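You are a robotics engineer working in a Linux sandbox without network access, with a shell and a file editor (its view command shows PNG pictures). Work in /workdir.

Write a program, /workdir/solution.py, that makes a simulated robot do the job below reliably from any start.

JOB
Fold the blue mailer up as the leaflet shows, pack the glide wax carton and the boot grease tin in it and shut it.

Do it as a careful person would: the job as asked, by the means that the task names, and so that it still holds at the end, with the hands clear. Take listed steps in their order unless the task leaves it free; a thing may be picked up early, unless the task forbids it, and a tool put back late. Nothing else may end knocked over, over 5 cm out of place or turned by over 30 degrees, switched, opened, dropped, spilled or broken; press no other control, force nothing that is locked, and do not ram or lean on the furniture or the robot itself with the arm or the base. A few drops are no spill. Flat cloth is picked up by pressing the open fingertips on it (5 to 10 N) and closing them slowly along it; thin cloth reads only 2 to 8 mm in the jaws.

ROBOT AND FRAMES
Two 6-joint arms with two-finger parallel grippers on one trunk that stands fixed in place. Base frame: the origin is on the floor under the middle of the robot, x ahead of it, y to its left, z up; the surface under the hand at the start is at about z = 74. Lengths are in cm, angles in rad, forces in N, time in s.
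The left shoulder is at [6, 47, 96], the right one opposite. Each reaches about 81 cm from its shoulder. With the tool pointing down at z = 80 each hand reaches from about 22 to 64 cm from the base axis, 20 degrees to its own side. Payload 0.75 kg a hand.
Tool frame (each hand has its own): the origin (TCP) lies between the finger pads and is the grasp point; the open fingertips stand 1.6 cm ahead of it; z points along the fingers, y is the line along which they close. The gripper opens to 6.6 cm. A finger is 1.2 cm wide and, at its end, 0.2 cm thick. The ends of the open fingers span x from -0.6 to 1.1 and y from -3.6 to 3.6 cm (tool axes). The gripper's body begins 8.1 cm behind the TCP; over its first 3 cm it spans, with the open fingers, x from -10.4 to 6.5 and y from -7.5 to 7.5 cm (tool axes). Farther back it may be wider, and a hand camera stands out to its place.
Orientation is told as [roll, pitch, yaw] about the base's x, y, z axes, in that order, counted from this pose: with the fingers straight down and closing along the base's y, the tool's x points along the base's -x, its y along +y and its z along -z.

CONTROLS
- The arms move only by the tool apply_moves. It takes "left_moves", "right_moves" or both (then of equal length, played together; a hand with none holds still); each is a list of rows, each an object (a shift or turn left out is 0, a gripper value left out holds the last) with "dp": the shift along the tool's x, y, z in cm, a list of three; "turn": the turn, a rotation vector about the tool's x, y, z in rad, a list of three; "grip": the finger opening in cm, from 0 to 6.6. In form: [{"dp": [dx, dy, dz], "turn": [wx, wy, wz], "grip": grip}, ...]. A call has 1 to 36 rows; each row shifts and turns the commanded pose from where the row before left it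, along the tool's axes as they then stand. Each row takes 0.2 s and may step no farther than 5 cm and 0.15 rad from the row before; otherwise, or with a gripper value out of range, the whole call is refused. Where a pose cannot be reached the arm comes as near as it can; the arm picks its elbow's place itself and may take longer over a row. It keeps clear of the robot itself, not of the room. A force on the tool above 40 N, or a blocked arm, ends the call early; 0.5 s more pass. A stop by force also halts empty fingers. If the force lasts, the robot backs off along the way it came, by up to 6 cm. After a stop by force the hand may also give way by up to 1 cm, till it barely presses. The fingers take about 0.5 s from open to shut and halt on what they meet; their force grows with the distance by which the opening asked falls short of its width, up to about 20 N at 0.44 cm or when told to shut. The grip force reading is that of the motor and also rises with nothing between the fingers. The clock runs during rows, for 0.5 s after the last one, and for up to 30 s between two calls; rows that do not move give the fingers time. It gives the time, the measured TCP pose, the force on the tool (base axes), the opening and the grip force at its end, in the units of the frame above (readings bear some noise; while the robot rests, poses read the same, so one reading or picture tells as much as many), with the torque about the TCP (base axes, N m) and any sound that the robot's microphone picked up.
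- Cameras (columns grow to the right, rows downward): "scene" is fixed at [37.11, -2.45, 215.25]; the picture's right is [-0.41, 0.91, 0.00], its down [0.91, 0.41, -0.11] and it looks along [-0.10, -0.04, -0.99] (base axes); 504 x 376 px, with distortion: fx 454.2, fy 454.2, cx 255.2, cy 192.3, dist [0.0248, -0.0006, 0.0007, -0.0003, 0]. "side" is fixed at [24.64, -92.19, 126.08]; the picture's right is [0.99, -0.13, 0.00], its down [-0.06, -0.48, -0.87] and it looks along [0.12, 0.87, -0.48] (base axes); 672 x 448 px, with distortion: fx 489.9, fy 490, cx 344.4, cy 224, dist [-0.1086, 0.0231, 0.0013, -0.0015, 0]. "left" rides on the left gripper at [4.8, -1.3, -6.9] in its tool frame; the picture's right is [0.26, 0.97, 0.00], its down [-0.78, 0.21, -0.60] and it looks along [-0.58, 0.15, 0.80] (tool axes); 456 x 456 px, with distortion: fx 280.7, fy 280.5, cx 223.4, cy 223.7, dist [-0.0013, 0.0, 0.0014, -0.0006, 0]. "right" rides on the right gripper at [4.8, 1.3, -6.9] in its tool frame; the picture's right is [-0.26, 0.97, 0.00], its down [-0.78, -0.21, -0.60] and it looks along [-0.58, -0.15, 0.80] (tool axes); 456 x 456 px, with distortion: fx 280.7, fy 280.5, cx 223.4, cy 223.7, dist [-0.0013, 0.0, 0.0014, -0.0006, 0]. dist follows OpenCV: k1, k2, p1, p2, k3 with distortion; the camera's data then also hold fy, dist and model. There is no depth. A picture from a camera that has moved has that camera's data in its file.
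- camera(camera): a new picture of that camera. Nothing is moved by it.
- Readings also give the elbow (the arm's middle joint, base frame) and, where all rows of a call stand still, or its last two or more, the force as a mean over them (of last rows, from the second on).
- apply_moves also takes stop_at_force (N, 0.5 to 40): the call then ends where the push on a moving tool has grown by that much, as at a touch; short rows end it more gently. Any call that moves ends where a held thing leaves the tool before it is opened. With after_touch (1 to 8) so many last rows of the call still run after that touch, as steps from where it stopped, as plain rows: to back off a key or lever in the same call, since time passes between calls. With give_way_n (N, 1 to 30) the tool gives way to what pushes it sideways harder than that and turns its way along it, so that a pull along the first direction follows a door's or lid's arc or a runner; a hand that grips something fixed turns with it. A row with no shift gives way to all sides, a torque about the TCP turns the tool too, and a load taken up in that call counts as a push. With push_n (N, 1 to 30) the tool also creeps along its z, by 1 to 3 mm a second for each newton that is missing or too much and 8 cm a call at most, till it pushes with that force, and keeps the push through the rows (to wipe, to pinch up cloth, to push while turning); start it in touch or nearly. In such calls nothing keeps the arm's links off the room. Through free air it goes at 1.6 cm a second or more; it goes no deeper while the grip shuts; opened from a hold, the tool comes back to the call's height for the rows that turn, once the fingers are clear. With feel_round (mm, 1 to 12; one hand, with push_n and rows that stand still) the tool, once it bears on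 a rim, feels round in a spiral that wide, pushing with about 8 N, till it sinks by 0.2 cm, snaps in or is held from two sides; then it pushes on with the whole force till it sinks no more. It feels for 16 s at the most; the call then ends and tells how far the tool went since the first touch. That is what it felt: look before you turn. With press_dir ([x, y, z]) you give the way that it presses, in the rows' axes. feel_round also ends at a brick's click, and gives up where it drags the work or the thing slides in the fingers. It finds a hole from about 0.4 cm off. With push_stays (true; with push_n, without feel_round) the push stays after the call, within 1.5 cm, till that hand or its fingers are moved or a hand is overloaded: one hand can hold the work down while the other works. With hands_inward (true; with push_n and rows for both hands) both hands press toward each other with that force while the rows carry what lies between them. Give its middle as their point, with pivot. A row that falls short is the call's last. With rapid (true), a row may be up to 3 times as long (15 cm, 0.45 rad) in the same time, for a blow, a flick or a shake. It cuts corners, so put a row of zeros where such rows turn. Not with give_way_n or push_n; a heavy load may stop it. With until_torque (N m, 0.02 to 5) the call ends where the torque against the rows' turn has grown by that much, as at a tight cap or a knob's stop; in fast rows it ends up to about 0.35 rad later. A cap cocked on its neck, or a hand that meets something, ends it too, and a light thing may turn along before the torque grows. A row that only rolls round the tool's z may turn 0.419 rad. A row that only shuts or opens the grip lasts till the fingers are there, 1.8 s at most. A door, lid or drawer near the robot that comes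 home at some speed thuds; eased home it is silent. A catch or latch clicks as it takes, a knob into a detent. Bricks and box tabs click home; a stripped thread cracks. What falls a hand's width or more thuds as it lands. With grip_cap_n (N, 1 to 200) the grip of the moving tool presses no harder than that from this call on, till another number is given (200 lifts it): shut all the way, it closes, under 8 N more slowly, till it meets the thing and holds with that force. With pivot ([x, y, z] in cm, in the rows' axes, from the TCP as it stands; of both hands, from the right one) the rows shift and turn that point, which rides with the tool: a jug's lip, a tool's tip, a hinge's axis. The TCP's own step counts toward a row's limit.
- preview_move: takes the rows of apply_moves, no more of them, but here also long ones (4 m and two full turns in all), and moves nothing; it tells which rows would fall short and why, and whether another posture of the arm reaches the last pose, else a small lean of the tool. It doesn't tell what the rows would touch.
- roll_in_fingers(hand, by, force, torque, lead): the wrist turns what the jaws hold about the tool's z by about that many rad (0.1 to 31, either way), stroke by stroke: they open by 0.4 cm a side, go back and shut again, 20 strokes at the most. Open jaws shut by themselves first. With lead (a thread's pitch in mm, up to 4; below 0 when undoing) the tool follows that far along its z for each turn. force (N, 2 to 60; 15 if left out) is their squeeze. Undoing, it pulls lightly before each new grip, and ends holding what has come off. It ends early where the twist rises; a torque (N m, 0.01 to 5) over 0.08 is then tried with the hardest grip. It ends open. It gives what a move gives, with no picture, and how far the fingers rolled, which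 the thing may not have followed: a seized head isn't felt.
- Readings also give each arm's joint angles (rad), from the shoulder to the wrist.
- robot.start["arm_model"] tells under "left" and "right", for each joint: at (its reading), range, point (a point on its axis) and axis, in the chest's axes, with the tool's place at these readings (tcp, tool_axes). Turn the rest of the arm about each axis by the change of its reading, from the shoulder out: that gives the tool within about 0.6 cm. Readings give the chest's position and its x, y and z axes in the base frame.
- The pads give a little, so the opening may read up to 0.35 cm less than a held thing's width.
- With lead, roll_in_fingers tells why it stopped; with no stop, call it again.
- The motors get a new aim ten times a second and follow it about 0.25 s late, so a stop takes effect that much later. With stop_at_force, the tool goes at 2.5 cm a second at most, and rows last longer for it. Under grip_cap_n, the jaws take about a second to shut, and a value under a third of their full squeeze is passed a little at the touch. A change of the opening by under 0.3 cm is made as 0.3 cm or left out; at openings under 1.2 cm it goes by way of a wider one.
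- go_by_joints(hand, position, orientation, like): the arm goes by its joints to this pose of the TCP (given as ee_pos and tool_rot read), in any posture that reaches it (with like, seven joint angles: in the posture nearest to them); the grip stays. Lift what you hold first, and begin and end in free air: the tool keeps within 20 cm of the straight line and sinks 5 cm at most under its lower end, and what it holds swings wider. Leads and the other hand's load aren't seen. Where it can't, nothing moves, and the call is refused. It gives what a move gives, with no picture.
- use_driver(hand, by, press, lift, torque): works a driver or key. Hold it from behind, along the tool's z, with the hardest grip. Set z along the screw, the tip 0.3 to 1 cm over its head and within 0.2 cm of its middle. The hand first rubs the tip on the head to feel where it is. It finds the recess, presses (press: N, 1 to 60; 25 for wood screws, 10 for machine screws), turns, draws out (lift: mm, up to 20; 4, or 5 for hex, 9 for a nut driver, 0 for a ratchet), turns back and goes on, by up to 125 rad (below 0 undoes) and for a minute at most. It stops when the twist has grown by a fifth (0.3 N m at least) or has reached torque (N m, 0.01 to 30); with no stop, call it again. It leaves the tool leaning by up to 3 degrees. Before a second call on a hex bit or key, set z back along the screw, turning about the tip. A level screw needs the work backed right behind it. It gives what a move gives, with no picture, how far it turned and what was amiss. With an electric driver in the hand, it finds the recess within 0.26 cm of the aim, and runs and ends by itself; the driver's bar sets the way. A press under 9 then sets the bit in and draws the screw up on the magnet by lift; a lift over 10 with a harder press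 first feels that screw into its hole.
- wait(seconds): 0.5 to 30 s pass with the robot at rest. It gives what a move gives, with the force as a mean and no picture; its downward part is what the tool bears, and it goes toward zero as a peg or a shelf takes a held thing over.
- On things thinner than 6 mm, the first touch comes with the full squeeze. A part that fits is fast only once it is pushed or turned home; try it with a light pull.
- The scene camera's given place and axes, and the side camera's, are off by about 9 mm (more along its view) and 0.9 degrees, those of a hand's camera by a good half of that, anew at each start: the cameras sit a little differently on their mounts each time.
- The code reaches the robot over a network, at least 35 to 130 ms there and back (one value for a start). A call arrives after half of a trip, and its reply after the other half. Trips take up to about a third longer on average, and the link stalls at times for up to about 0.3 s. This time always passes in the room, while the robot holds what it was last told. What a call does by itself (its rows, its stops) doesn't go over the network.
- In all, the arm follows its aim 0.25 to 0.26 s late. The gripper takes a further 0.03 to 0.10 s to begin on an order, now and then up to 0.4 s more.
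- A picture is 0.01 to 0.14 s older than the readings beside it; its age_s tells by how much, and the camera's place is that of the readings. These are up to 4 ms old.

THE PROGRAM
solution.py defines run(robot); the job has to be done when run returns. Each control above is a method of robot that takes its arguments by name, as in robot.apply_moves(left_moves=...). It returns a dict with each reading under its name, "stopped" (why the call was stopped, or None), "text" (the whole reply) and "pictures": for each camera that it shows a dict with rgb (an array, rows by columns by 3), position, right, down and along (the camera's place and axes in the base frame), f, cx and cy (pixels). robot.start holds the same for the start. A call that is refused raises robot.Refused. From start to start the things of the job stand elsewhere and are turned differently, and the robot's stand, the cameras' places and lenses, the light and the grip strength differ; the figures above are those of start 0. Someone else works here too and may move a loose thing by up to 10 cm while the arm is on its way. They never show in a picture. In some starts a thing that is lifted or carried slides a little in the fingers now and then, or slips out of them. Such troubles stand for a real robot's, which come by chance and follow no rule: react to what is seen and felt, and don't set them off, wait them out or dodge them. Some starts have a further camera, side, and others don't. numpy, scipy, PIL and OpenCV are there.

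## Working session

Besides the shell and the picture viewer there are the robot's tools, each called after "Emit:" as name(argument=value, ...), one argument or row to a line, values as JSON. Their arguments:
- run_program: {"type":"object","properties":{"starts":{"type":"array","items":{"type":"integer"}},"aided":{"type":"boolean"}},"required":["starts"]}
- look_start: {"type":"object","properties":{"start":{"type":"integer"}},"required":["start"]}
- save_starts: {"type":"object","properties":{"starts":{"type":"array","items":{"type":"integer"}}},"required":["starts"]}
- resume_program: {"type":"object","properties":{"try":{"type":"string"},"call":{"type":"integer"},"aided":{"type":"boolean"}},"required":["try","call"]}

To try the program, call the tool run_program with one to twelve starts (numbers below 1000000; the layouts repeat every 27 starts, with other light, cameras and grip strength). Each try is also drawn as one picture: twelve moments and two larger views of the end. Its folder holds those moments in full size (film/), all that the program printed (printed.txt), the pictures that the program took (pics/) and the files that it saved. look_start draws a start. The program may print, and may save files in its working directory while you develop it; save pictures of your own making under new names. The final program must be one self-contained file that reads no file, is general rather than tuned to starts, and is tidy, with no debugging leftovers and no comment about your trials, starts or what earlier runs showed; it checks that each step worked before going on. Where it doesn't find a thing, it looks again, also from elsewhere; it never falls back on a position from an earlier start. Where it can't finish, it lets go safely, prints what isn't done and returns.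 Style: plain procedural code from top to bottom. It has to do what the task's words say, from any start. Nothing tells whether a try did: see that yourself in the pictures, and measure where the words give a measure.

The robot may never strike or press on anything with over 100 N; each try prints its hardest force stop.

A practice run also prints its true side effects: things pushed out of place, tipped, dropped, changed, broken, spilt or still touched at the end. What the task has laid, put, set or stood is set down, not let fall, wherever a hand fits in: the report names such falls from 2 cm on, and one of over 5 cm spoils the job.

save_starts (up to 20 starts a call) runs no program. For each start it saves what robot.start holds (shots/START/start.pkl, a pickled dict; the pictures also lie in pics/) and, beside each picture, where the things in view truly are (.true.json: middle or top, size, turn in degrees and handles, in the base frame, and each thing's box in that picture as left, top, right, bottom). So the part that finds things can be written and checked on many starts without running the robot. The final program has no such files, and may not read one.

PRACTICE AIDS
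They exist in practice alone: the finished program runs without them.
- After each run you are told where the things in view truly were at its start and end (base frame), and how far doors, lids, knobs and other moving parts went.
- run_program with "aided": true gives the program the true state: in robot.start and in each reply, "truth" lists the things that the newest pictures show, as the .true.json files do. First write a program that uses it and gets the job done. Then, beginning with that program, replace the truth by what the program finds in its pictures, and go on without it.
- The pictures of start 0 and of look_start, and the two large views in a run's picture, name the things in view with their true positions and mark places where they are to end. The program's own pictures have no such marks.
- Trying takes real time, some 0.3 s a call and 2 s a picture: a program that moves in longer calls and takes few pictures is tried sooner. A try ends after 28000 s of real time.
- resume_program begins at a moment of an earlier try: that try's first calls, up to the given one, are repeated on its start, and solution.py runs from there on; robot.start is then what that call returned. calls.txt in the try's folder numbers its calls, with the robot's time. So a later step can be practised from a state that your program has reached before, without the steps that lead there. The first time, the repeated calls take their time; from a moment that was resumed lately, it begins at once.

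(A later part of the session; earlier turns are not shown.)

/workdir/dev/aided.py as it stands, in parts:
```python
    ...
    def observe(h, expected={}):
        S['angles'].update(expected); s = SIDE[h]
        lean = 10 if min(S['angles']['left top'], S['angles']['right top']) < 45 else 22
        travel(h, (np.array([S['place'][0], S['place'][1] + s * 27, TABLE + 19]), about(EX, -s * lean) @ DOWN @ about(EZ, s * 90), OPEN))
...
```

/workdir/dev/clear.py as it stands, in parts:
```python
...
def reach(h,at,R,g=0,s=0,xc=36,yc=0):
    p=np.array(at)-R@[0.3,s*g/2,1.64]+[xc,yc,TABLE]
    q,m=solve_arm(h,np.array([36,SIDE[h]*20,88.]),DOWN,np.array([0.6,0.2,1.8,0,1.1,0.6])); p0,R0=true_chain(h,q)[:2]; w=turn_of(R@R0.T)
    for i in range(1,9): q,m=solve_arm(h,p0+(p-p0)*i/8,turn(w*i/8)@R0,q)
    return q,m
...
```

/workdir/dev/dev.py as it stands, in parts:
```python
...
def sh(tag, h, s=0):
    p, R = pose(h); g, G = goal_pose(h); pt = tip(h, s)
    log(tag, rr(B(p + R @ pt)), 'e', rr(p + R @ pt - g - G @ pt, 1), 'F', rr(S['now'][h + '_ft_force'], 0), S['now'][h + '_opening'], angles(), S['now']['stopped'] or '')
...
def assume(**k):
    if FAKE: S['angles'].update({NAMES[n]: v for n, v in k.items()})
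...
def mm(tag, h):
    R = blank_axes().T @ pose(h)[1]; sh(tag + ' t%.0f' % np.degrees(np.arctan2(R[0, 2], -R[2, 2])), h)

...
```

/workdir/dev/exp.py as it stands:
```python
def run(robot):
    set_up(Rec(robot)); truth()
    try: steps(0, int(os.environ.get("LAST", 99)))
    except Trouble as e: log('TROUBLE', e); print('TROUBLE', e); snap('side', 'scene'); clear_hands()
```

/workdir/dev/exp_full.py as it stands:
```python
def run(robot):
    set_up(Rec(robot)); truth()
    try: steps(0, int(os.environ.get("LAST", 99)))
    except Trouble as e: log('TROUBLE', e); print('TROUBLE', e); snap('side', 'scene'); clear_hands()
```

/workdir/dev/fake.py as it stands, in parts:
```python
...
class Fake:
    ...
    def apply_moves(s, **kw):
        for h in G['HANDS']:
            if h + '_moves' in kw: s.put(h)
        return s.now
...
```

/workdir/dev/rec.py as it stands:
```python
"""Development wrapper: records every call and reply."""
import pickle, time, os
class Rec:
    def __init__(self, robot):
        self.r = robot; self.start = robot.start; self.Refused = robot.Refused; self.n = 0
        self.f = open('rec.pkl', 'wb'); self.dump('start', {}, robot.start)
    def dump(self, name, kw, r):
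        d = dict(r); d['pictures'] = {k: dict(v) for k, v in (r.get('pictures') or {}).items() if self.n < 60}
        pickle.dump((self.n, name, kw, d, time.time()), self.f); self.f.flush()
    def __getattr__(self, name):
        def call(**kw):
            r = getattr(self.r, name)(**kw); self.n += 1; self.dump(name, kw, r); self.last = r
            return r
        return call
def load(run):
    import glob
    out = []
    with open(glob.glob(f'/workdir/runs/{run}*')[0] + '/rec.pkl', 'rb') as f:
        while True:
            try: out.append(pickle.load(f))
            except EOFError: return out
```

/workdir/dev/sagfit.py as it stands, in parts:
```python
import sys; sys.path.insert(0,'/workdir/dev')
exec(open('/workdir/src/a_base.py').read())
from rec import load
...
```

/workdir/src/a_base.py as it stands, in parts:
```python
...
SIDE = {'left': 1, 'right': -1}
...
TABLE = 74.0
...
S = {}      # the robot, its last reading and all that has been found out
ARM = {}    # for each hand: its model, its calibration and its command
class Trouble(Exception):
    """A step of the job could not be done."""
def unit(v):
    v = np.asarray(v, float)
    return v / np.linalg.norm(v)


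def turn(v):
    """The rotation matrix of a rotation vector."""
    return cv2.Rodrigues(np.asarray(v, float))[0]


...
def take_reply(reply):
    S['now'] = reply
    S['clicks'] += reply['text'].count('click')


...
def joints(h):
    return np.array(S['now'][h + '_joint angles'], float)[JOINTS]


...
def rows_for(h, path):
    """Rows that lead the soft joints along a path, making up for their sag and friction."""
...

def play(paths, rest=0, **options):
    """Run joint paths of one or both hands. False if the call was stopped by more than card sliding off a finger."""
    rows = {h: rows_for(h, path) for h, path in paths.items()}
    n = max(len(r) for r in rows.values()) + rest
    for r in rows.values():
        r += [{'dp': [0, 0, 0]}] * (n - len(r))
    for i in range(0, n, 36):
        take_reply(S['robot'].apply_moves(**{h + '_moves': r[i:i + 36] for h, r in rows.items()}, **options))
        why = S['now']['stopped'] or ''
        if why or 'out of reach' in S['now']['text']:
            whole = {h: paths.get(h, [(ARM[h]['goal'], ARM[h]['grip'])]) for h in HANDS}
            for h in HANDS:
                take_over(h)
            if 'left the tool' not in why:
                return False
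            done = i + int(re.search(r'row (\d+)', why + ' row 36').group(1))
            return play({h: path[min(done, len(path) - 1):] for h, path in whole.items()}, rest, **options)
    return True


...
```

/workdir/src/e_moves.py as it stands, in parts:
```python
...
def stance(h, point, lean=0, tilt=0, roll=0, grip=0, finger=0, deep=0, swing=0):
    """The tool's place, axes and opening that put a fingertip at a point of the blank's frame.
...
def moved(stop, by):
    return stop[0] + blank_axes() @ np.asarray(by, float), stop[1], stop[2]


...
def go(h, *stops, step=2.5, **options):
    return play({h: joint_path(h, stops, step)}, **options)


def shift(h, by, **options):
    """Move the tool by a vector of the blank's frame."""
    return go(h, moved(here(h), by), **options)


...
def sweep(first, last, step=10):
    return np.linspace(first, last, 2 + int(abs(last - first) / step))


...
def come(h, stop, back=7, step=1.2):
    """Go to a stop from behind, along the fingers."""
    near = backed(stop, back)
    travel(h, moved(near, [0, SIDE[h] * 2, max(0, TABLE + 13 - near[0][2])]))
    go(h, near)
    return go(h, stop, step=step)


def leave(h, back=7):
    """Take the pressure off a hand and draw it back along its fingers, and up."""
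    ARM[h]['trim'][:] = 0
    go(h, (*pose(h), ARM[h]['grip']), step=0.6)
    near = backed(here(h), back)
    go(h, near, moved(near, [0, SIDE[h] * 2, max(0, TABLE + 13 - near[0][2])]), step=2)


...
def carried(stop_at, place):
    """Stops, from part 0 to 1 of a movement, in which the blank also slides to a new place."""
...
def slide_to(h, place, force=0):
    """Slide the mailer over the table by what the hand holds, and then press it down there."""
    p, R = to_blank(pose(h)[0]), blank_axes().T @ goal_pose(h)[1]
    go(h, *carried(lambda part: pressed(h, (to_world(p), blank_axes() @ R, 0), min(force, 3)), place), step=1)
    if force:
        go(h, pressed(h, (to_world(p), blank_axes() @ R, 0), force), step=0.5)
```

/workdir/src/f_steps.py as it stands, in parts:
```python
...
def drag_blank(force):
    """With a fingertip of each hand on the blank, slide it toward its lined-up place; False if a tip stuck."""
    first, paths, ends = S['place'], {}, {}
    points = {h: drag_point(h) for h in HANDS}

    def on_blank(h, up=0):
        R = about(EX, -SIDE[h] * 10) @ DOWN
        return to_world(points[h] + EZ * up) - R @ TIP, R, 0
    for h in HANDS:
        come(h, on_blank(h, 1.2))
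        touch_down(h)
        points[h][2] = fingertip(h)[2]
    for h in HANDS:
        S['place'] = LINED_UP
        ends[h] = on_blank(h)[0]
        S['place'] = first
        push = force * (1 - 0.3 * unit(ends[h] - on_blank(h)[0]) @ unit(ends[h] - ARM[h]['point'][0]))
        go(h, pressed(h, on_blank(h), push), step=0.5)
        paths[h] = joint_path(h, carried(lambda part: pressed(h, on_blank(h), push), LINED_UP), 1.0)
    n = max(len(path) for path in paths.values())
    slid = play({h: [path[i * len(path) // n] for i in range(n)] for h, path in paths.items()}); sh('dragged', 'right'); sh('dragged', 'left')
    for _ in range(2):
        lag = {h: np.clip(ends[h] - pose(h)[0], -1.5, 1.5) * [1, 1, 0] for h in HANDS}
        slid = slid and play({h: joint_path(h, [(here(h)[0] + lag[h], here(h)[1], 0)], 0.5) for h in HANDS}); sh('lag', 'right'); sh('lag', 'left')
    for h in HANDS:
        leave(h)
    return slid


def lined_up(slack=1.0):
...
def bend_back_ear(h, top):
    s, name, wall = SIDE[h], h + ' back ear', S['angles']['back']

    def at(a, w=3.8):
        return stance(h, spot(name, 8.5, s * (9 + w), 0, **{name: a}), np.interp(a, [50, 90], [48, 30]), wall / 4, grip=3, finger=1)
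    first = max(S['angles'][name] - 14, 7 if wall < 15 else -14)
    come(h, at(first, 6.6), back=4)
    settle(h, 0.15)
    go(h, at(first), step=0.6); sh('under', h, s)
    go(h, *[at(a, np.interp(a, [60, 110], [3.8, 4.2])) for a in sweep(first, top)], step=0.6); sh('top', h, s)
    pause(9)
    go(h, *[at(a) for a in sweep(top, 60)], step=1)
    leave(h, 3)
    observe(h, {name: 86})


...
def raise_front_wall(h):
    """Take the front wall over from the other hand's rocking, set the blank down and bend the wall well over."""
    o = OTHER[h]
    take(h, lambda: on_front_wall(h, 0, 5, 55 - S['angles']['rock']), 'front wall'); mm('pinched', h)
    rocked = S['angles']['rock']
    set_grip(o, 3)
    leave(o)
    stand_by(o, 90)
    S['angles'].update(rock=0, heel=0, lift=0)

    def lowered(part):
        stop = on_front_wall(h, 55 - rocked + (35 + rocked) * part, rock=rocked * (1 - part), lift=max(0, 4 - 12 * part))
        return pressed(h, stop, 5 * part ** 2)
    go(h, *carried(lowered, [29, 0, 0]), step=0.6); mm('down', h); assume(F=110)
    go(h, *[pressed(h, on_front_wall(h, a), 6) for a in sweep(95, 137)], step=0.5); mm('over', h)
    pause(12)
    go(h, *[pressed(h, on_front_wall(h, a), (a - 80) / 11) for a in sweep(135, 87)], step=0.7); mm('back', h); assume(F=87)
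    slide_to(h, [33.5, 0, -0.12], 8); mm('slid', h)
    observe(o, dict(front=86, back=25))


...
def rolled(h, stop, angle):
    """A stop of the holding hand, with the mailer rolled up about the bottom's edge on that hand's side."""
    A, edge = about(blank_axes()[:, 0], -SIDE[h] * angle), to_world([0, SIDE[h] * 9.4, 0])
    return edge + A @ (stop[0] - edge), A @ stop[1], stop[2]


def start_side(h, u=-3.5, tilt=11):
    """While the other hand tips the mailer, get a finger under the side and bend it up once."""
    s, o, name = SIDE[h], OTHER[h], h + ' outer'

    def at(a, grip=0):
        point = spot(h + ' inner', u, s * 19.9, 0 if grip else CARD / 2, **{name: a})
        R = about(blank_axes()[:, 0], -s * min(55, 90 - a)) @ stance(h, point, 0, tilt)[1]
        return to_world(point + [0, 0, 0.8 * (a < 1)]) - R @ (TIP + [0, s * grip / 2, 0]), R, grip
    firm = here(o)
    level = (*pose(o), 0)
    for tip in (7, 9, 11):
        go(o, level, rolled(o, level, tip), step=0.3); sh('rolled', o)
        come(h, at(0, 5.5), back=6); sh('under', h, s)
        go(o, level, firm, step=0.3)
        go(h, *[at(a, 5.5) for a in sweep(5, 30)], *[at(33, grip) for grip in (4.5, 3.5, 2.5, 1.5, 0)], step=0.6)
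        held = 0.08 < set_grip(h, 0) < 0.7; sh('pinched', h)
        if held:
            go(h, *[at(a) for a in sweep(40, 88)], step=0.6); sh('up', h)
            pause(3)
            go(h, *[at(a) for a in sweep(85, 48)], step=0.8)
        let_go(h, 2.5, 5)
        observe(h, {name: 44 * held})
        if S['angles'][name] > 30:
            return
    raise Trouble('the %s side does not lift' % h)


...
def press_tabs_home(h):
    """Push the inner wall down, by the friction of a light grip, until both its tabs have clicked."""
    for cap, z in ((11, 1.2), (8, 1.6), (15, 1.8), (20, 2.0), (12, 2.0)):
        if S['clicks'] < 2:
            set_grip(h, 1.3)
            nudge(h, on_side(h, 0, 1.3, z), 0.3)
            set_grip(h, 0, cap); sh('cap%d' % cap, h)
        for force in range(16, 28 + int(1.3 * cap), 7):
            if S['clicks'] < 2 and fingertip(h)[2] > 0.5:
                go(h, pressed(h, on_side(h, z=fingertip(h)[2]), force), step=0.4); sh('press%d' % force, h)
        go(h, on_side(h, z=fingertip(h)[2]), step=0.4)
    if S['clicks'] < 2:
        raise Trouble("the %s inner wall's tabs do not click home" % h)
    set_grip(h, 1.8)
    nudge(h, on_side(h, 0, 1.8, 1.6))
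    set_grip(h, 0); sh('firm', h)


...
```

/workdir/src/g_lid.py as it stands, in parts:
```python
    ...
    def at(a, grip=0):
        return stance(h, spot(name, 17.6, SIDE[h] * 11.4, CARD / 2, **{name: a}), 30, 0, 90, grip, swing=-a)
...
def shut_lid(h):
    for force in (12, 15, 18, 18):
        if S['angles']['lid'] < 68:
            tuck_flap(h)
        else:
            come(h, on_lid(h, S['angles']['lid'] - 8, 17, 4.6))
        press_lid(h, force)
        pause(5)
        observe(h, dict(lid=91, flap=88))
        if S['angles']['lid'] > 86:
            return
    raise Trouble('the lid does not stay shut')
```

```bash
cd /workdir && cp -r src old/src_058 && python3 - <<'E'
import re
def sub(f,a,b):
    s=open(f).read(); assert s.count(a)==1,(f,a,s.count(a)); open(f,'w').write(s.replace(a,b))
sub('src/a_base.py','''def play(paths, rest=0, **options):
    """Run joint paths of one or both hands. False if the call was stopped by more than card sliding off a finger."""
    rows = {h: rows_for(h, path) for h, path in paths.items()}
    n = max(len(r) for r in rows.values()) + rest
    for r in rows.values():
        r += [{'dp': [0, 0, 0]}] * (n - len(r))
    for i in range(0, n, 36):
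        take_reply(S['robot'].apply_moves(**{h + '_moves': r[i:i + 36] for h, r in rows.items()}, **options))
        why = S['now']['stopped'] or ''
        if why or 'out of reach' in S['now']['text']:
            whole''','''def fall_short(h, sent, rows, cm, rad):
    """Note where a hand's command stands after rows, the last of which it missed by so many cm and rad."""
    p, R = sent
    for row in rows:
        dp, w = np.array(row['dp']), np.array(row['turn'])
        p, R = p + R @ dp, R @ turn(w)
    ARM[h].update(sent=(p - cm * R @ unit(dp + 1e-9), R @ turn(-rad * unit(w + 1e-9))), goal=joints(h))


def play(paths, rest=0, **options):
    """Run joint paths of one or both hands. False if they ended early, for more than card sliding off a finger."""
    sent = {h: ARM[h]['sent'] for h in paths}
    rows = {h: rows_for(h, path) for h, path in paths.items()}
    n = max(len(r) for r in rows.values()) + rest
    for r in rows.values():
        r += [{'dp': [0, 0, 0], 'turn': [0, 0, 0]}] * (n - len(r))
    for i in range(0, n, 36):
        take_reply(S['robot'].apply_moves(**{h + '_moves': r[i:i + 36] for h, r in rows.items()}, **options))
        why = S['now']['stopped'] or ''
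        short = re.search(r'(\\w+) hand out of reach.*?row (\\d+).*?short by ([\\d.]+) cm and ([\\d.]+) rad', S['now']['text'])
        if short and not why:
            for h in paths:
                fall_short(h, sent[h], rows[h][:i + int(short[2])], *(float(short[k]) * (short[1] == h) for k in (3, 4)))
            return False
        if why or 'out of reach' in S['now']['text']:
            whole''')
sub('src/e_moves.py','''    go(h, near, moved(near, [0, SIDE[h] * 2, max(0, TABLE + 13 - near[0][2])]), step=2)
''','''    if not go(h, near, moved(near, [0, SIDE[h] * 2, max(0, TABLE + 13 - near[0][2])]), step=2):
        shift(h, [0, 0, 6])
''')
sub('src/f_steps.py','''    come(h, at(first, 6.6), back=4)''','''    come(h, at(max(first, -7), 6.6), back=4)''')
sub('src/f_steps.py','''    go(h, *carried(lowered, [29, 0, 0]), step=0.6); mm('down', h); assume(F=110)
''','''    # While the lid's end still lies on the table, the blank is drawn back, lest it slip under the leaflet.
    go(h, *carried(lambda part: lowered(0.65 * part), [26.5, 0, 0]), step=0.6); mm('half', h)
    go(h, *carried(lambda part: lowered(0.65 + 0.35 * part), [29, 0, 0]), step=0.6); mm('down', h); assume(F=110)
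''')
sub('src/f_steps.py','''    slide_to(h, [33.5, 0, -0.12], 8); mm('slid', h)
    observe(o, dict(front=86, back=25))
''','''    for _ in range(2):
        slide_to(h, [33.5, 0, -0.12], 8); mm('slid', h)
        observe(o, dict(front=86, back=25))
        if S['angles']['back'] > 10:
            return
        slide_to(h, [25.5, 0, 0])
    raise Trouble("the lid's end is caught")
''')
sub('src/f_steps.py','''def start_side(h, u=-3.5, tilt=11):''','''def start_side(h, u=-3.5):''')
sub('src/f_steps.py','''stance(h, point, 0, tilt)[1]
''','''stance(h, point, 0, np.interp(a, [56, 78], [-1, 11]))[1]
''')
sub('src/f_steps.py','''        go(o, level, rolled(o, level, tip), step=0.3); sh('rolled', o)
        come(h, at(0, 5.5), back=6); sh('under', h, s)
        go(o, level, firm, step=0.3)
        go(h, *[at(a, 5.5) for a in sweep(5, 30)],''','''        first = S['angles'][name] - 6 if S['angles'][name] > 10 else 0
        go(o, level, rolled(o, level, 0 if first else tip), step=0.3); sh('rolled', o)
        come(h, at(first, 5.5), back=6); sh('under', h, s)
        go(o, level, firm, step=0.3)
        go(h, *[at(a, 5.5) for a in sweep(first + 5, 30)],''')
sub('src/f_steps.py','''((11, 1.2), (8, 1.6), (15, 1.8), (20, 2.0), (12, 2.0)):''','''((11, 1.2), (8, 1.6), (15, 1.8), (20, 2.0), (12, 2.0), (16, 2.2), (20, 2.2)):''')
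sub('src/g_lid.py',"S['angles']['lid'] > 86","S['angles']['lid'] > 84")
E
cp dev/exp_full.py dev/exp.py; ./mk.sh; cat dev/fake.py | head -40; python3 dev/fake.py 9 5 2>&1 | tail -60 | cut -c1-170
```

```text
"""Kinematic stand-in: python3 dev/fake.py RUN CALL  (dry-runs solution.py from that recorded reply)"""
import sys, os, copy, pickle, numpy as np
sys.path.insert(0, '/workdir/dev')
from rec import load
G = {}; os.environ['FAKE'] = '1'
exec(compile(open('/workdir/solution.py').read(), '/workdir/solution.py', 'exec'), G)
class Fake:
    class Refused(Exception): pass
    def __init__(s, start):
        s.start = start; s.now = dict(start); s.cmd = {}; s.q = {}; s.pics = dict(start.get('pictures') or {})
    def init(s):
        if not s.cmd:
            for h in G['HANDS']:
                s.q[h] = np.array(s.now[h + '_joint angles'])[G['JOINTS']]; s.cmd[h] = G['ARM'][h]['sent']
    def put(s, h):
        a = G['ARM'][h]; q = a['goal'].copy()
        p, R = G['true_chain'](h, q)[:2]; g = a['grip']
        low = min((p + R @ [0.3, k * g / 2, 1.64])[2] for k in (-1, 1))
        if low < 74.15: q = G['solve_arm'](h, p + [0, 0, 74.15 - low], R, q)[0]
        j = np.zeros(7); j[G['JOINTS']] = q; p, R = G['chain'](h, q)[:2]
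        s.now = dict(s.now); s.now.update({h + '_joint angles': j.tolist(), h + '_ee_pos': p.tolist(), h + '_opening': g, 'stopped': None,
            h + '_tool_rot': G['Rotation'].from_matrix(R @ G['DOWN']).as_euler('xyz').tolist()})
    def apply_moves(s, **kw):
        for h in G['HANDS']:
            if h + '_moves' in kw: s.put(h)
        return s.now
    def go_by_joints(s, hand, **kw): s.put(hand); return s.now
    def wait(s, **kw): return s.now
    def camera(s, camera): return dict(s.now, pictures=s.pics)
if __name__ == '__main__':
    import glob, json
    r = {}
    if sys.argv[1] == 'start':
        r = pickle.load(open('/workdir/shots/%s/start.pkl' % sys.argv[2], 'rb')); T = {}
        for f in glob.glob('/workdir/shots/%s/pics/*.true.json' % sys.argv[2]):
            j = json.load(open(f)); T.update({t['name']: t for t in (j if isinstance(j, list) else j['things'])})
        r['truth'] = list(T.values()); rec = []
    else: rec = load(sys.argv[1])
    for x in rec:
        if x[0] <= int(sys.argv[2]): r.update({k: v for k, v in x[3].items() if v is not None and not (isinstance(v, (list, dict)) and not v)}, stopped=None)
Traceback (most recent call last):
  File "/workdir/dev/fake.py", line 38, in <module>
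    else: rec = load(sys.argv[1])
                ~~~~^^^^^^^^^^^^^
  File "/workdir/dev/rec.py", line 18, in load
    with open(glob.glob(f'/workdir/runs/{run}*')[0] + '/rec.pkl', 'rb') as f:
              ~~~~~~~~~~~~~~~~~~~~~~~~~~~~~~~~~~^^^
IndexError: list index out of range
```

```bash
cd /workdir && tail -12 dev/fake.py; python3 dev/fake.py start 9 v 2>&1 | sed -n '/raise_walls/,/SAVED right/p' | grep -E 'near|wrist|half|down|pinched|rolled|under|up |TROUBLE|Error' | cut -c1-130
```

```text
    if sys.argv[1] == 'start':
        r = pickle.load(open('/workdir/shots/%s/start.pkl' % sys.argv[2], 'rb')); T = {}
        for f in glob.glob('/workdir/shots/%s/pics/*.true.json' % sys.argv[2]):
            j = json.load(open(f)); T.update({t['name']: t for t in (j if isinstance(j, list) else j['things'])})
        r['truth'] = list(T.values()); rec = []
    else: rec = load(sys.argv[1])
    for x in rec:
        if x[0] <= int(sys.argv[2]): r.update({k: v for k, v in x[3].items() if v is not None and not (isinstance(v, (list, dict)) and not v)}, stopped=None)
    d = '/tmp/fake%s' % sys.argv[2]; os.makedirs(d, exist_ok=True); os.chdir(d); open('log.txt', 'w')
    try: G['run'](Fake(r))
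    finally: print(''.join(l for l in open('log.txt') if len(sys.argv) > 3 or 'near' in l or 'wrist' in l or 'SAVED' in l or '==' in l or 'TROUBLE' in l))
    print('dry run ok')
73 up [8.63,-13.91,3.01] e [0,-0,0] F [-0,-0,0] 6.6 M[23.1,-10.3],-9  
82 under [8.53,-12.79,0.46] e [0,-0,-0] F [-0,-0,0] 3 M[23.1,-10.3],-9  
107 down t20 [7.57,-9,3.05] e [0,0,-0] F [-0,-0,0] 0 M[23.1,-10.3],-9  
121 pinched t35 [-6.53,5.63,13.45] e [-0,0,-0] F [-0,0,0] 0.5 M[23.1,-10.3],-9  
126 half t12 [-6.22,5.78,6.5] e [0,-0,0] F [-0,0,0] 0 M[23.1,-10.3],-9  
127 down t-0 [-5.8,5.99,3.65] e [0,0,-0] F [-0,0,0] 0 M[23.1,-10.3],-9  
127   near lrail/left back ear=0.6 lrail/back=0.7
136   near h:d405/rail=0.2
138   near h:d405/rail=0.4
144   near h:d405/cam=0.2
145   near h:d405/cam=0.4
165 under [8.71,12.65,0.39] e [0,0,0] F [-0,0,0] 3 M[23.1,-10.3],-9  
206 rolled [2.05,9.71,2.64] e [-0,-0,-0] F [-0,0,0] 0 M[23.1,-10.3],-9  
209 under [-3.47,-19.9,0.8] e [0,0,-0] F [-0,-0,0] 5.5 M[23.1,-10.3],-9  
212 pinched [-3.47,-18.19,5.91] e [0,0,-0] F [-0,-0,0] 0.5 M[23.1,-10.3],-9  
213 up [-3.47,-9.7,10.72] e [0,0,-0] F [-0,-0,0] 0 M[23.1,-10.3],-9  
224   near rrail/right inner=0.6
```

Emit:
run_program(
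  starts=[71,74,75,76,80,60,63,79,69,77,56,68],
  aided=true,
)

```text
start 71: the program ran to its end; ended at 1299 s after 675 calls; force stops 0; side effects: glide wax carton was let fall 5 cm into its place; picture: runs/059_start71/film.png
truly, at the start (base frame, cm): blue mailer middle [32.4, -7.9, 74.1], turned -86.0 degrees; glide wax carton middle [40.5, 38.9, 74.9], turned 82.0 degrees; blue mailer inside top [32.8, -7.9, 74.3], turned -86.0 degrees; boot grease tin middle [29.6, -38.1, 74.9], turned 33.0 degrees; blue mailer right outer wall middle [33.2, -20.4, 74.1], turned to -0.0 degrees (shut 90.0, open 0.0); blue mailer right wall top middle [33.4, -23.9, 74.1], turned to 0.0 degrees (shut 90.0, open 0.0); blue mailer right back ear middle [41.8, -18.9, 74.1], turned to 0.0 degrees (shut 90.0, open 0.0); blue mailer right inner wall middle [33.7, -27.3, 74.1], turned to 0.0 degrees (shut 90.0, open 0.0); blue mailer right front ear middle [24.5, -20.0, 74.1], turned to -0.0 degrees (shut 90.0, open 0.0); blue mailer back wall middle [41.2, -7.4, 74.1], turned to -0.0 degrees (shut 90.0, open 0.0); blue mailer right lid wing middle [50.5, -17.3, 74.1], turned to 0.0 degrees (shut 90.0, open 0.0); blue mailer front wall middle [23.7, -8.5, 74.1], turned to 0.0 degrees (shut 90.0, open 0.0); blue mailer lid middle [49.8, -6.8, 74.1], turned to -0.0 degrees (shut 90.0, open 0.0); blue mailer left wall top middle [31.4, 8.0, 74.1], turned to 0.0 degrees (shut 90.0, open 0.0); blue mailer left outer wall middle [31.6, 4.5, 74.1], turned to -0.0 degrees (shut 90.0, open 0.0); blue mailer left inner wall middle [31.2, 11.4, 74.1], turned to 0.0 degrees (shut 90.0, open 0.0)
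truly, at the end (base frame, cm): blue mailer middle [35.4, 1.6, 74.1], turned -87.0 degrees; glide wax carton middle [32.4, 11.8, 76.1], turned 3.0 degrees; blue mailer inside top [35.8, 1.6, 74.3], turned -87.0 degrees; boot grease tin middle [36.3, -0.9, 75.2], turned 99.0 degrees; blue mailer left wall top middle [34.9, 10.6, 80.5], turned to 89.0 degrees (shut 90.0, open 0.0); blue mailer left outer wall middle [34.9, 10.9, 77.3], turned to 89.6 degrees (shut 90.0, open 0.0); blue mailer left front ear middle [31.7, 10.4, 77.2], turned to 89.5 degrees (shut 90.0, open 0.0); blue mailer left inner wall middle [34.9, 10.2, 77.4], turned to 90.3 degrees (shut 90.0, open 0.0); blue mailer left back ear middle [38.0, 10.8, 77.1], turned to 89.5 degrees (shut 90.0, open 0.0); blue mailer left lid wing middle [35.1, 9.3, 78.0], turned to 103.2 degrees (shut 90.0, open 0.0); blue mailer right wall top middle [36.0, -7.4, 80.5], turned to 82.1 degrees (shut 90.0, open 0.0); blue mailer right outer wall middle [36.0, -7.7, 77.3], turned to 89.6 degrees (shut 90.0, open 0.0); blue mailer right front ear middle [32.8, -7.6, 77.2], turned to 89.5 degrees (shut 90.0, open 0.0); blue mailer right inner wall middle [36.0, -7.0, 77.4], turned to 97.2 degrees (shut 90.0, open 0.0); blue mailer right back ear middle [39.1, -7.2, 77.1], turned to 89.5 degrees (shut 90.0, open 0.0); blue mailer right lid wing middle [36.0, -6.0, 78.0], turned to 103.2 degrees (shut 90.0, open 0.0)
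truly, parts that move: blue mailer right outer wall turns from 90 (shut) to 0 (open) degrees: -0 at the start, -0 to 90.4 on the way, 89.6 at the end; blue mailer right wall top turns from 90 (shut) to 0 (open) degrees: 0 at the start, -0.1 to 93.1 on the way, 82.1 at the end; blue mailer right back ear turns from 90 (shut) to 0 (open) degrees: 0 at the start, 0 to 152.7 on the way, 89.5 at the end; blue mailer right inner wall turns from 90 (shut) to 0 (open) degrees: 0 at the start, -0.3 to 110.4 on the way, 97.2 at the end; blue mailer right front ear turns from 90 (shut) to 0 (open) degrees: -0 at the start, -2.5 to 148.2 on the way, 89.5 at the end; blue mailer back wall turns from 90 (shut) to 0 (open) degrees: -0 at the start, -0 to 91.2 on the way, 91.1 at the end; blue mailer right lid wing turns from 90 (shut) to 0 (open) degrees: 0 at the start, 0 to 172 on the way, 103.2 at the end; blue mailer front wall turns from 90 (shut) to 0 (open) degrees: 0 at the start, 0 to 136.5 on the way, 89.3 at the end

start 74: the program ran to its end; ended at 1342 s after 695 calls; force stops 0; side effects: none; picture: runs/059_start74/film.png
truly, at the start (base frame, cm): blue mailer middle [31.9, -2.7, 74.1], turned -113.0 degrees; glide wax carton middle [40.4, 44.0, 74.9], turned -34.0 degrees; blue mailer inside top [32.2, -2.8, 74.3], turned -113.0 degrees; boot grease tin middle [35.4, -28.5, 74.9], turned -121.0 degrees; blue mailer left front ear middle [28.3, 11.3, 74.1], turned to -0.0 degrees (shut 90.0, open 0.0); blue mailer left wall top middle [38.1, 12.1, 74.1], turned to 0.0 degrees (shut 90.0, open 0.0); blue mailer left outer wall middle [36.7, 8.9, 74.1], turned to -0.0 degrees (shut 90.0, open 0.0); blue mailer left inner wall middle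 [39.4, 15.2, 74.1], turned to 0.0 degrees (shut 90.0, open 0.0); blue mailer left back ear middle [44.3, 4.6, 74.1], turned to 0.0 degrees (shut 90.0, open 0.0); blue mailer front wall middle [23.8, 0.7, 74.1], turned to 0.0 degrees (shut 90.0, open 0.0); blue mailer right outer wall middle [27.0, -14.2, 74.1], turned to -0.0 degrees (shut 90.0, open 0.0); blue mailer right front ear middle [19.4, -9.9, 74.1], turned to -0.0 degrees (shut 90.0, open 0.0); blue mailer right wall top middle [25.7, -17.4, 74.1], turned to 0.0 degrees (shut 90.0, open 0.0); blue mailer right back ear middle [35.4, -16.6, 74.1], turned to 0.0 degrees (shut 90.0, open 0.0); blue mailer back wall middle [40.0, -6.1, 74.1], turned to -0.0 degrees (shut 90.0, open 0.0); blue mailer right inner wall middle [24.3, -20.6, 74.1], turned to 0.0 degrees (shut 90.0, open 0.0)
truly, at the end (base frame, cm): blue mailer middle [35.4, 1.3, 74.1], turned -85.0 degrees; glide wax carton middle [35.5, 4.9, 75.2], turned -174.0 degrees; blue mailer inside top [35.8, 1.3, 74.3], turned -85.0 degrees; boot grease tin middle [35.9, -1.6, 75.2], turned -67.0 degrees; blue mailer left wall top middle [34.6, 10.3, 80.5], turned to 82.7 degrees (shut 90.0, open 0.0); blue mailer left outer wall middle [34.6, 10.6, 77.3], turned to 89.6 degrees (shut 90.0, open 0.0); blue mailer left inner wall middle [34.7, 9.9, 77.4], turned to 96.6 degrees (shut 90.0, open 0.0); blue mailer right wall top middle [36.2, -7.7, 80.5], turned to 82.0 degrees (shut 90.0, open 0.0); blue mailer left back ear middle [37.7, 10.5, 77.1], turned to 89.5 degrees (shut 90.0, open 0.0); blue mailer left front ear middle [31.5, 10.0, 77.2], turned to 89.5 degrees (shut 90.0, open 0.0); blue mailer left lid wing middle [34.8, 8.9, 78.0], turned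 to 103.2 degrees (shut 90.0, open 0.0); blue mailer right outer wall middle [36.2, -8.0, 77.3], turned to 89.6 degrees (shut 90.0, open 0.0); blue mailer right front ear middle [33.0, -8.0, 77.2], turned to 89.5 degrees (shut 90.0, open 0.0); blue mailer right inner wall middle [36.2, -7.3, 77.4], turned to 97.3 degrees (shut 90.0, open 0.0); blue mailer right back ear middle [39.3, -7.4, 77.1], turned to 89.5 degrees (shut 90.0, open 0.0); blue mailer right lid wing middle [36.2, -6.3, 78.0], turned to 103.2 degrees (shut 90.0, open 0.0)
truly, parts that move: blue mailer left front ear turns from 90 (shut) to 0 (open) degrees: -0 at the start, -4.3 to 150.9 on the way, 89.5 at the end; blue mailer left wall top turns from 90 (shut) to 0 (open) degrees: 0 at the start, -0.1 to 99.2 on the way, 82.7 at the end; blue mailer left outer wall turns from 90 (shut) to 0 (open) degrees: -0 at the start, -0.4 to 90.4 on the way, 89.6 at the end; blue mailer left inner wall turns from 90 (shut) to 0 (open) degrees: 0 at the start, 0 to 99.1 on the way, 96.6 at the end; blue mailer left back ear turns from 90 (shut) to 0 (open) degrees: 0 at the start, 0 to 152.5 on the way, 89.5 at the end; blue mailer front wall turns from 90 (shut) to 0 (open) degrees: 0 at the start, 0 to 137.8 on the way, 89.3 at the end; blue mailer right outer wall turns from 90 (shut) to 0 (open) degrees: -0 at the start, -0 to 90.4 on the way, 89.6 at the end; blue mailer right front ear turns from 90 (shut) to 0 (open) degrees: -0 at the start, -4.3 to 143.1 on the way, 89.5 at the end

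start 75: the program ran to its end; ended at 1352 s after 672 calls; force stops 0; side effects: none; picture: runs/059_start75/film.png
truly, at the start (base frame, cm): blue mailer middle [27.2, -6.3, 74.1], turned -84.0 degrees; glide wax carton middle [32.6, 25.2, 74.9], turned 173.0 degrees; blue mailer inside top [27.6, -6.3, 74.3], turned -84.0 degrees; boot grease tin middle [44.9, -51.9, 74.9], turned 180.0 degrees; blue mailer left back ear middle [34.6, 6.1, 74.1], turned to 0.0 degrees (shut 90.0, open 0.0); blue mailer left outer wall middle [25.8, 6.1, 74.1], turned to -0.0 degrees (shut 90.0, open 0.0); blue mailer left wall top middle [25.4, 9.6, 74.1], turned to 0.0 degrees (shut 90.0, open 0.0); blue mailer left lid wing middle [43.4, 6.1, 74.1], turned to 0.0 degrees (shut 90.0, open 0.0); blue mailer left inner wall middle [25.1, 13.0, 74.1], turned to 0.0 degrees (shut 90.0, open 0.0); blue mailer back wall middle [36.0, -5.3, 74.1], turned to -0.0 degrees (shut 90.0, open 0.0); blue mailer lid middle [44.6, -4.4, 74.1], turned to -0.0 degrees (shut 90.0, open 0.0); blue mailer left front ear middle [17.3, 4.2, 74.1], turned to -0.0 degrees (shut 90.0, open 0.0); blue mailer tuck flap middle [52.8, -3.5, 74.1], turned to -0.0 degrees (shut 90.0, open 0.0); blue mailer front wall middle [18.5, -7.3, 74.1], turned to 0.0 degrees (shut 90.0, open 0.0); blue mailer right inner wall middle [29.4, -25.6, 74.1], turned to 0.0 degrees (shut 90.0, open 0.0); blue mailer right lid wing middle [45.8, -14.8, 74.1], turned to 0.0 degrees (shut 90.0, open 0.0)
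truly, at the end (base frame, cm): blue mailer middle [35.5, 0.6, 74.1], turned -88.0 degrees; glide wax carton middle [35.5, 4.2, 75.2], turned -177.0 degrees; blue mailer inside top [35.9, 0.6, 74.3], turned -88.0 degrees; boot grease tin middle [35.8, -2.2, 75.2], turned -116.0 degrees; blue mailer left wall top middle [35.1, 9.6, 80.5], turned to 83.9 degrees (shut 90.0, open 0.0); blue mailer left outer wall middle [35.1, 10.0, 77.3], turned to 89.6 degrees (shut 90.0, open 0.0); blue mailer right wall top middle [35.8, -8.4, 80.5], turned to 81.5 degrees (shut 90.0, open 0.0); blue mailer left front ear middle [31.9, 9.5, 77.2], turned to 89.5 degrees (shut 90.0, open 0.0); blue mailer left inner wall middle [35.1, 9.3, 77.4], turned to 95.4 degrees (shut 90.0, open 0.0); blue mailer left back ear middle [38.2, 9.8, 77.1], turned to 89.5 degrees (shut 90.0, open 0.0); blue mailer left lid wing middle [35.3, 8.3, 78.0], turned to 103.2 degrees (shut 90.0, open 0.0); blue mailer right outer wall middle [35.9, -8.7, 77.3], turned to 89.6 degrees (shut 90.0, open 0.0); blue mailer right front ear middle [32.7, -8.5, 77.2], turned to 89.5 degrees (shut 90.0, open 0.0); blue mailer right inner wall middle [35.8, -8.0, 77.5], turned to 97.7 degrees (shut 90.0, open 0.0); blue mailer right back ear middle [38.9, -8.2, 77.1], turned to 89.5 degrees (shut 90.0, open 0.0); blue mailer right lid wing middle [35.9, -7.0, 78.0], turned to 103.2 degrees (shut 90.0, open 0.0)
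truly, parts that move: blue mailer left back ear turns from 90 (shut) to 0 (open) degrees: 0 at the start, 0 to 155.2 on the way, 89.5 at the end; blue mailer left outer wall turns from 90 (shut) to 0 (open) degrees: -0 at the start, -0 to 90.4 on the way, 89.6 at the end; blue mailer left wall top turns from 90 (shut) to 0 (open) degrees: 0 at the start, -0.1 to 99.2 on the way, 83.9 at the end; blue mailer left lid wing turns from 90 (shut) to 0 (open) degrees: 0 at the start, -0.3 to 172 on the way, 103.2 at the end; blue mailer left inner wall turns from 90 (shut) to 0 (open) degrees: 0 at the start, 0 to 98.9 on the way, 95.4 at the end; blue mailer back wall turns from 90 (shut) to 0 (open) degrees: -0 at the start, -0 to 90.9 on the way, 90.9 at the end; blue mailer lid turns from 90 (shut) to 0 (open) degrees: -0 at the start, -1 to 91.5 on the way, 91.5 at the end; blue mailer left front ear turns from 90 (shut) to 0 (open) degrees: -0 at the start, -2.4 to 137.7 on the way, 89.5 at the end

start 76: the program ran to its end; ended at 1342 s after 664 calls; force stops 0; side effects: none; picture: runs/059_start76/film.png
truly, at the start (base frame, cm): blue mailer middle [34.1, -3.1, 74.1], turned -77.0 degrees; glide wax carton middle [36.3, 30.1, 74.9], turned 115.0 degrees; blue mailer inside top [34.5, -3.0, 74.3], turned -77.0 degrees; boot grease tin middle [28.5, -32.1, 74.9], turned 161.0 degrees; blue mailer right wall top middle [37.6, -18.7, 74.1], turned to 0.0 degrees (shut 90.0, open 0.0); blue mailer right inner wall middle [38.3, -22.1, 74.1], turned to 0.0 degrees (shut 90.0, open 0.0); blue mailer right outer wall middle [36.8, -15.3, 74.1], turned to -0.0 degrees (shut 90.0, open 0.0); blue mailer right front ear middle [28.2,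 -16.2, 74.1], turned to -0.0 degrees (shut 90.0, open 0.0); blue mailer right back ear middle [45.1, -12.5, 74.1], turned to 0.0 degrees (shut 90.0, open 0.0); blue mailer left outer wall middle [31.4, 9.1, 74.1], turned to -0.0 degrees (shut 90.0, open 0.0); blue mailer left front ear middle [23.2, 6.2, 74.1], turned to -0.0 degrees (shut 90.0, open 0.0); blue mailer left wall top middle [30.7, 12.5, 74.1], turned to 0.0 degrees (shut 90.0, open 0.0); blue mailer left inner wall middle [29.9, 15.8, 74.1], turned to 0.0 degrees (shut 90.0, open 0.0); blue mailer left back ear middle [40.1, 10.0, 74.1], turned to 0.0 degrees (shut 90.0, open 0.0); blue mailer front wall middle [25.6, -5.0, 74.1], turned to 0.0 degrees (shut 90.0, open 0.0); blue mailer back wall middle [42.7, -1.2, 74.1], turned to -0.0 degrees (shut 90.0, open 0.0)
truly, at the end (base frame, cm): blue mailer middle [32.2, 0.8, 74.1], turned -84.0 degrees; glide wax carton middle [32.7, 4.9, 75.2], turned 9.0 degrees; blue mailer inside top [32.6, 0.8, 74.3], turned -84.0 degrees; boot grease tin middle [33.3, -1.9, 75.2], turned -134.0 degrees; blue mailer left wall top middle [31.3, 9.7, 80.5], turned to 82.2 degrees (shut 90.0, open 0.0); blue mailer left outer wall middle [31.3, 10.1, 77.3], turned to 89.6 degrees (shut 90.0, open 0.0); blue mailer left back ear middle [34.4, 10.0, 77.1], turned to 89.5 degrees (shut 90.0, open 0.0); blue mailer right wall top middle [33.0, -8.2, 80.5], turned to 83.9 degrees (shut 90.0, open 0.0); blue mailer left inner wall middle [31.3, 9.4, 77.4], turned to 97.1 degrees (shut 90.0, open 0.0); blue mailer left front ear middle [28.1, 9.4, 77.2], turned to 89.5 degrees (shut 90.0, open 0.0); blue mailer left lid wing middle [31.5, 8.4, 78.0], turned to 103.2 degrees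 (shut 90.0, open 0.0); blue mailer right outer wall middle [33.1, -8.6, 77.3], turned to 89.6 degrees (shut 90.0, open 0.0); blue mailer right front ear middle [29.9, -8.5, 77.2], turned to 89.5 degrees (shut 90.0, open 0.0); blue mailer right inner wall middle [33.0, -7.8, 77.4], turned to 95.4 degrees (shut 90.0, open 0.0); blue mailer right back ear middle [36.1, -7.9, 77.1], turned to 89.5 degrees (shut 90.0, open 0.0); blue mailer right lid wing middle [33.0, -6.9, 78.0], turned to 103.2 degrees (shut 90.0, open 0.0)
truly, parts that move: blue mailer right wall top turns from 90 (shut) to 0 (open) degrees: 0 at the start, 0 to 98.1 on the way, 83.9 at the end; blue mailer right inner wall turns from 90 (shut) to 0 (open) degrees: 0 at the start, 0 to 109.3 on the way, 95.4 at the end; blue mailer right outer wall turns from 90 (shut) to 0 (open) degrees: -0 at the start, -0 to 90.4 on the way, 89.6 at the end; blue mailer right front ear turns from 90 (shut) to 0 (open) degrees: -0 at the start, -3.4 to 153.2 on the way, 89.5 at the end; blue mailer right back ear turns from 90 (shut) to 0 (open) degrees: 0 at the start, 0 to 153.7 on the way, 89.5 at the end; blue mailer left outer wall turns from 90 (shut) to 0 (open) degrees: -0 at the start, -0.1 to 90.4 on the way, 89.6 at the end; blue mailer left front ear turns from 90 (shut) to 0 (open) degrees: -0 at the start, -3.4 to 148.3 on the way, 89.5 at the end; blue mailer left wall top turns from 90 (shut) to 0 (open) degrees: 0 at the start, 0 to 99.2 on the way, 82.2 at the end

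start 80: the program ran to its end; ended at 115 s after 72 calls; force stops 0; side effects: none; picture: runs/059_start80/film.png
truly, at the start (base frame, cm): blue mailer middle [34.9, -2.9, 74.1], turned -92.0 degrees; glide wax carton middle [53.9, 16.7, 74.9], turned -14.0 degrees; blue mailer inside top [35.3, -2.9, 74.3], turned -92.0 degrees; boot grease tin middle [40.4, -35.0, 74.9], turned 9.0 degrees; blue mailer right inner wall middle [34.3, -22.3, 74.1], turned to 0.0 degrees (shut 90.0, open 0.0); blue mailer right back ear middle [43.2, -14.7, 74.1], turned to 0.0 degrees (shut 90.0, open 0.0); blue mailer right wall top middle [34.4, -18.9, 74.1], turned to 0.0 degrees (shut 90.0, open 0.0); blue mailer right lid wing middle [52.0, -14.0, 74.1], turned to 0.0 degrees (shut 90.0, open 0.0); blue mailer right outer wall middle [34.5, -15.4, 74.1], turned to -0.0 degrees (shut 90.0, open 0.0); blue mailer right front ear middle [25.9, -14.2, 74.1], turned to -0.0 degrees (shut 90.0, open 0.0); blue mailer back wall middle [43.7, -3.2, 74.1], turned to -0.0 degrees (shut 90.0, open 0.0); blue mailer lid middle [52.3, -3.5, 74.1], turned to -0.0 degrees (shut 90.0, open 0.0); blue mailer tuck flap middle [60.6, -3.7, 74.1], turned to -0.0 degrees (shut 90.0, open 0.0); blue mailer front wall middle [26.1, -2.7, 74.1], turned to 0.0 degrees (shut 90.0, open 0.0); blue mailer left lid wing middle [52.7, 7.1, 74.1], turned to 0.0 degrees (shut 90.0, open 0.0); blue mailer left back ear middle [43.9, 8.3, 74.1], turned to 0.0 degrees (shut 90.0, open 0.0)
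truly, at the end (base frame, cm): blue mailer middle [34.9, -2.9, 74.1], turned -92.0 degrees; glide wax carton middle [53.9, 16.7, 74.9], turned -14.0 degrees; blue mailer inside top [35.3, -2.9, 74.3], turned -92.0 degrees; boot grease tin middle [40.4, -35.0, 74.9], turned 9.0 degrees; blue mailer right inner wall middle [34.3, -22.3, 74.1], turned to 0.0 degrees (shut 90.0, open 0.0); blue mailer right wall top middle [34.4, -18.9, 74.1], turned to 0.0 degrees (shut 90.0, open 0.0); blue mailer left inner wall middle [35.5, 16.5, 74.1], turned to 0.0 degrees (shut 90.0, open 0.0); blue mailer right outer wall middle [34.5, -15.4, 74.1], turned to -0.0 degrees (shut 90.0, open 0.0); blue mailer right front ear middle [25.9, -14.2, 74.1], turned to -0.0 degrees (shut 90.0, open 0.0); blue mailer left wall top middle [35.4, 13.1, 74.1], turned to 0.0 degrees (shut 90.0, open 0.0); blue mailer right back ear middle [43.2, -14.7, 74.1], turned to 0.0 degrees (shut 90.0, open 0.0); blue mailer left outer wall middle [35.3, 9.6, 74.1], turned to -0.0 degrees (shut 90.0, open 0.0); blue mailer left front ear middle [26.6, 8.8, 74.1], turned to -0.0 degrees (shut 90.0, open 0.0); blue mailer right lid wing middle [52.0, -14.0, 74.1], turned to 0.0 degrees (shut 90.0, open 0.0); blue mailer left back ear middle [43.9, 8.3, 74.1], turned to 0.0 degrees (shut 90.0, open 0.0); blue mailer front wall middle [26.1, -2.7, 74.1], turned to 0.0 degrees (shut 90.0, open 0.0)
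truly, parts that move: blue mailer right inner wall turns from 90 (shut) to 0 (open) degrees: 0 at the start, 0 to 0 on the way, 0 at the end; blue mailer right back ear turns from 90 (shut) to 0 (open) degrees: 0 at the start, 0 to 0 on the way, 0 at the end; blue mailer right wall top turns from 90 (shut) to 0 (open) degrees: 0 at the start, 0 to 0 on the way, 0 at the end; blue mailer right lid wing turns from 90 (shut) to 0 (open) degrees: 0 at the start, 0 to 0 on the way, 0 at the end; blue mailer right outer wall turns from 90 (shut) to 0 (open) degrees: -0 at the start, -0 to -0 on the way, -0 at the end; blue mailer right front ear turns from 90 (shut) to 0 (open) degrees: -0 at the start, -0 to -0 on the way, -0 at the end; blue mailer back wall turns from 90 (shut) to 0 (open) degrees: -0 at the start, -0 to -0 on the way, -0 at the end; blue mailer lid turns from 90 (shut) to 0 (open) degrees: -0 at the start, -0 to -0 on the way, -0 at the end
TROUBLE the left hand cannot reach [57.9 14.6 84.6]

start 60: the program ran to its end; ended at 1344 s after 682 calls; force stops 0; side effects: none; picture: runs/059_start60/film.png
truly, at the start (base frame, cm): blue mailer middle [28.4, -14.1, 74.1], turned -60.0 degrees; glide wax carton middle [57.3, 23.0, 74.9], turned 116.0 degrees; blue mailer inside top [28.8, -13.9, 74.3], turned -60.0 degrees; boot grease tin middle [37.0, -44.0, 74.9], turned 176.0 degrees; blue mailer right inner wall middle [38.2, -30.8, 74.1], turned to 0.0 degrees (shut 90.0, open 0.0); blue mailer right wall top middle [36.5, -27.9, 74.1], turned to 0.0 degrees (shut 90.0, open 0.0); blue mailer right outer wall middle [34.7, -24.9, 74.1], turned to -0.0 degrees (shut 90.0, open 0.0); blue mailer right front ear middle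 [26.7, -28.4, 74.1], turned to -0.0 degrees (shut 90.0, open 0.0); blue mailer right back ear middle [41.7, -19.6, 74.1], turned to 0.0 degrees (shut 90.0, open 0.0); blue mailer right lid wing middle [48.8, -14.3, 74.1], turned to 0.0 degrees (shut 90.0, open 0.0); blue mailer front wall middle [20.8, -18.5, 74.1], turned to 0.0 degrees (shut 90.0, open 0.0); blue mailer back wall middle [36.0, -9.6, 74.1], turned to -0.0 degrees (shut 90.0, open 0.0); blue mailer lid middle [43.5, -5.3, 74.1], turned to -0.0 degrees (shut 90.0, open 0.0); leaflet middle [73.2, -14.7, 87.3], turned -89.0 degrees; blue mailer tuck flap middle [50.6, -1.1, 74.1], turned to -0.0 degrees (shut 90.0, open 0.0)
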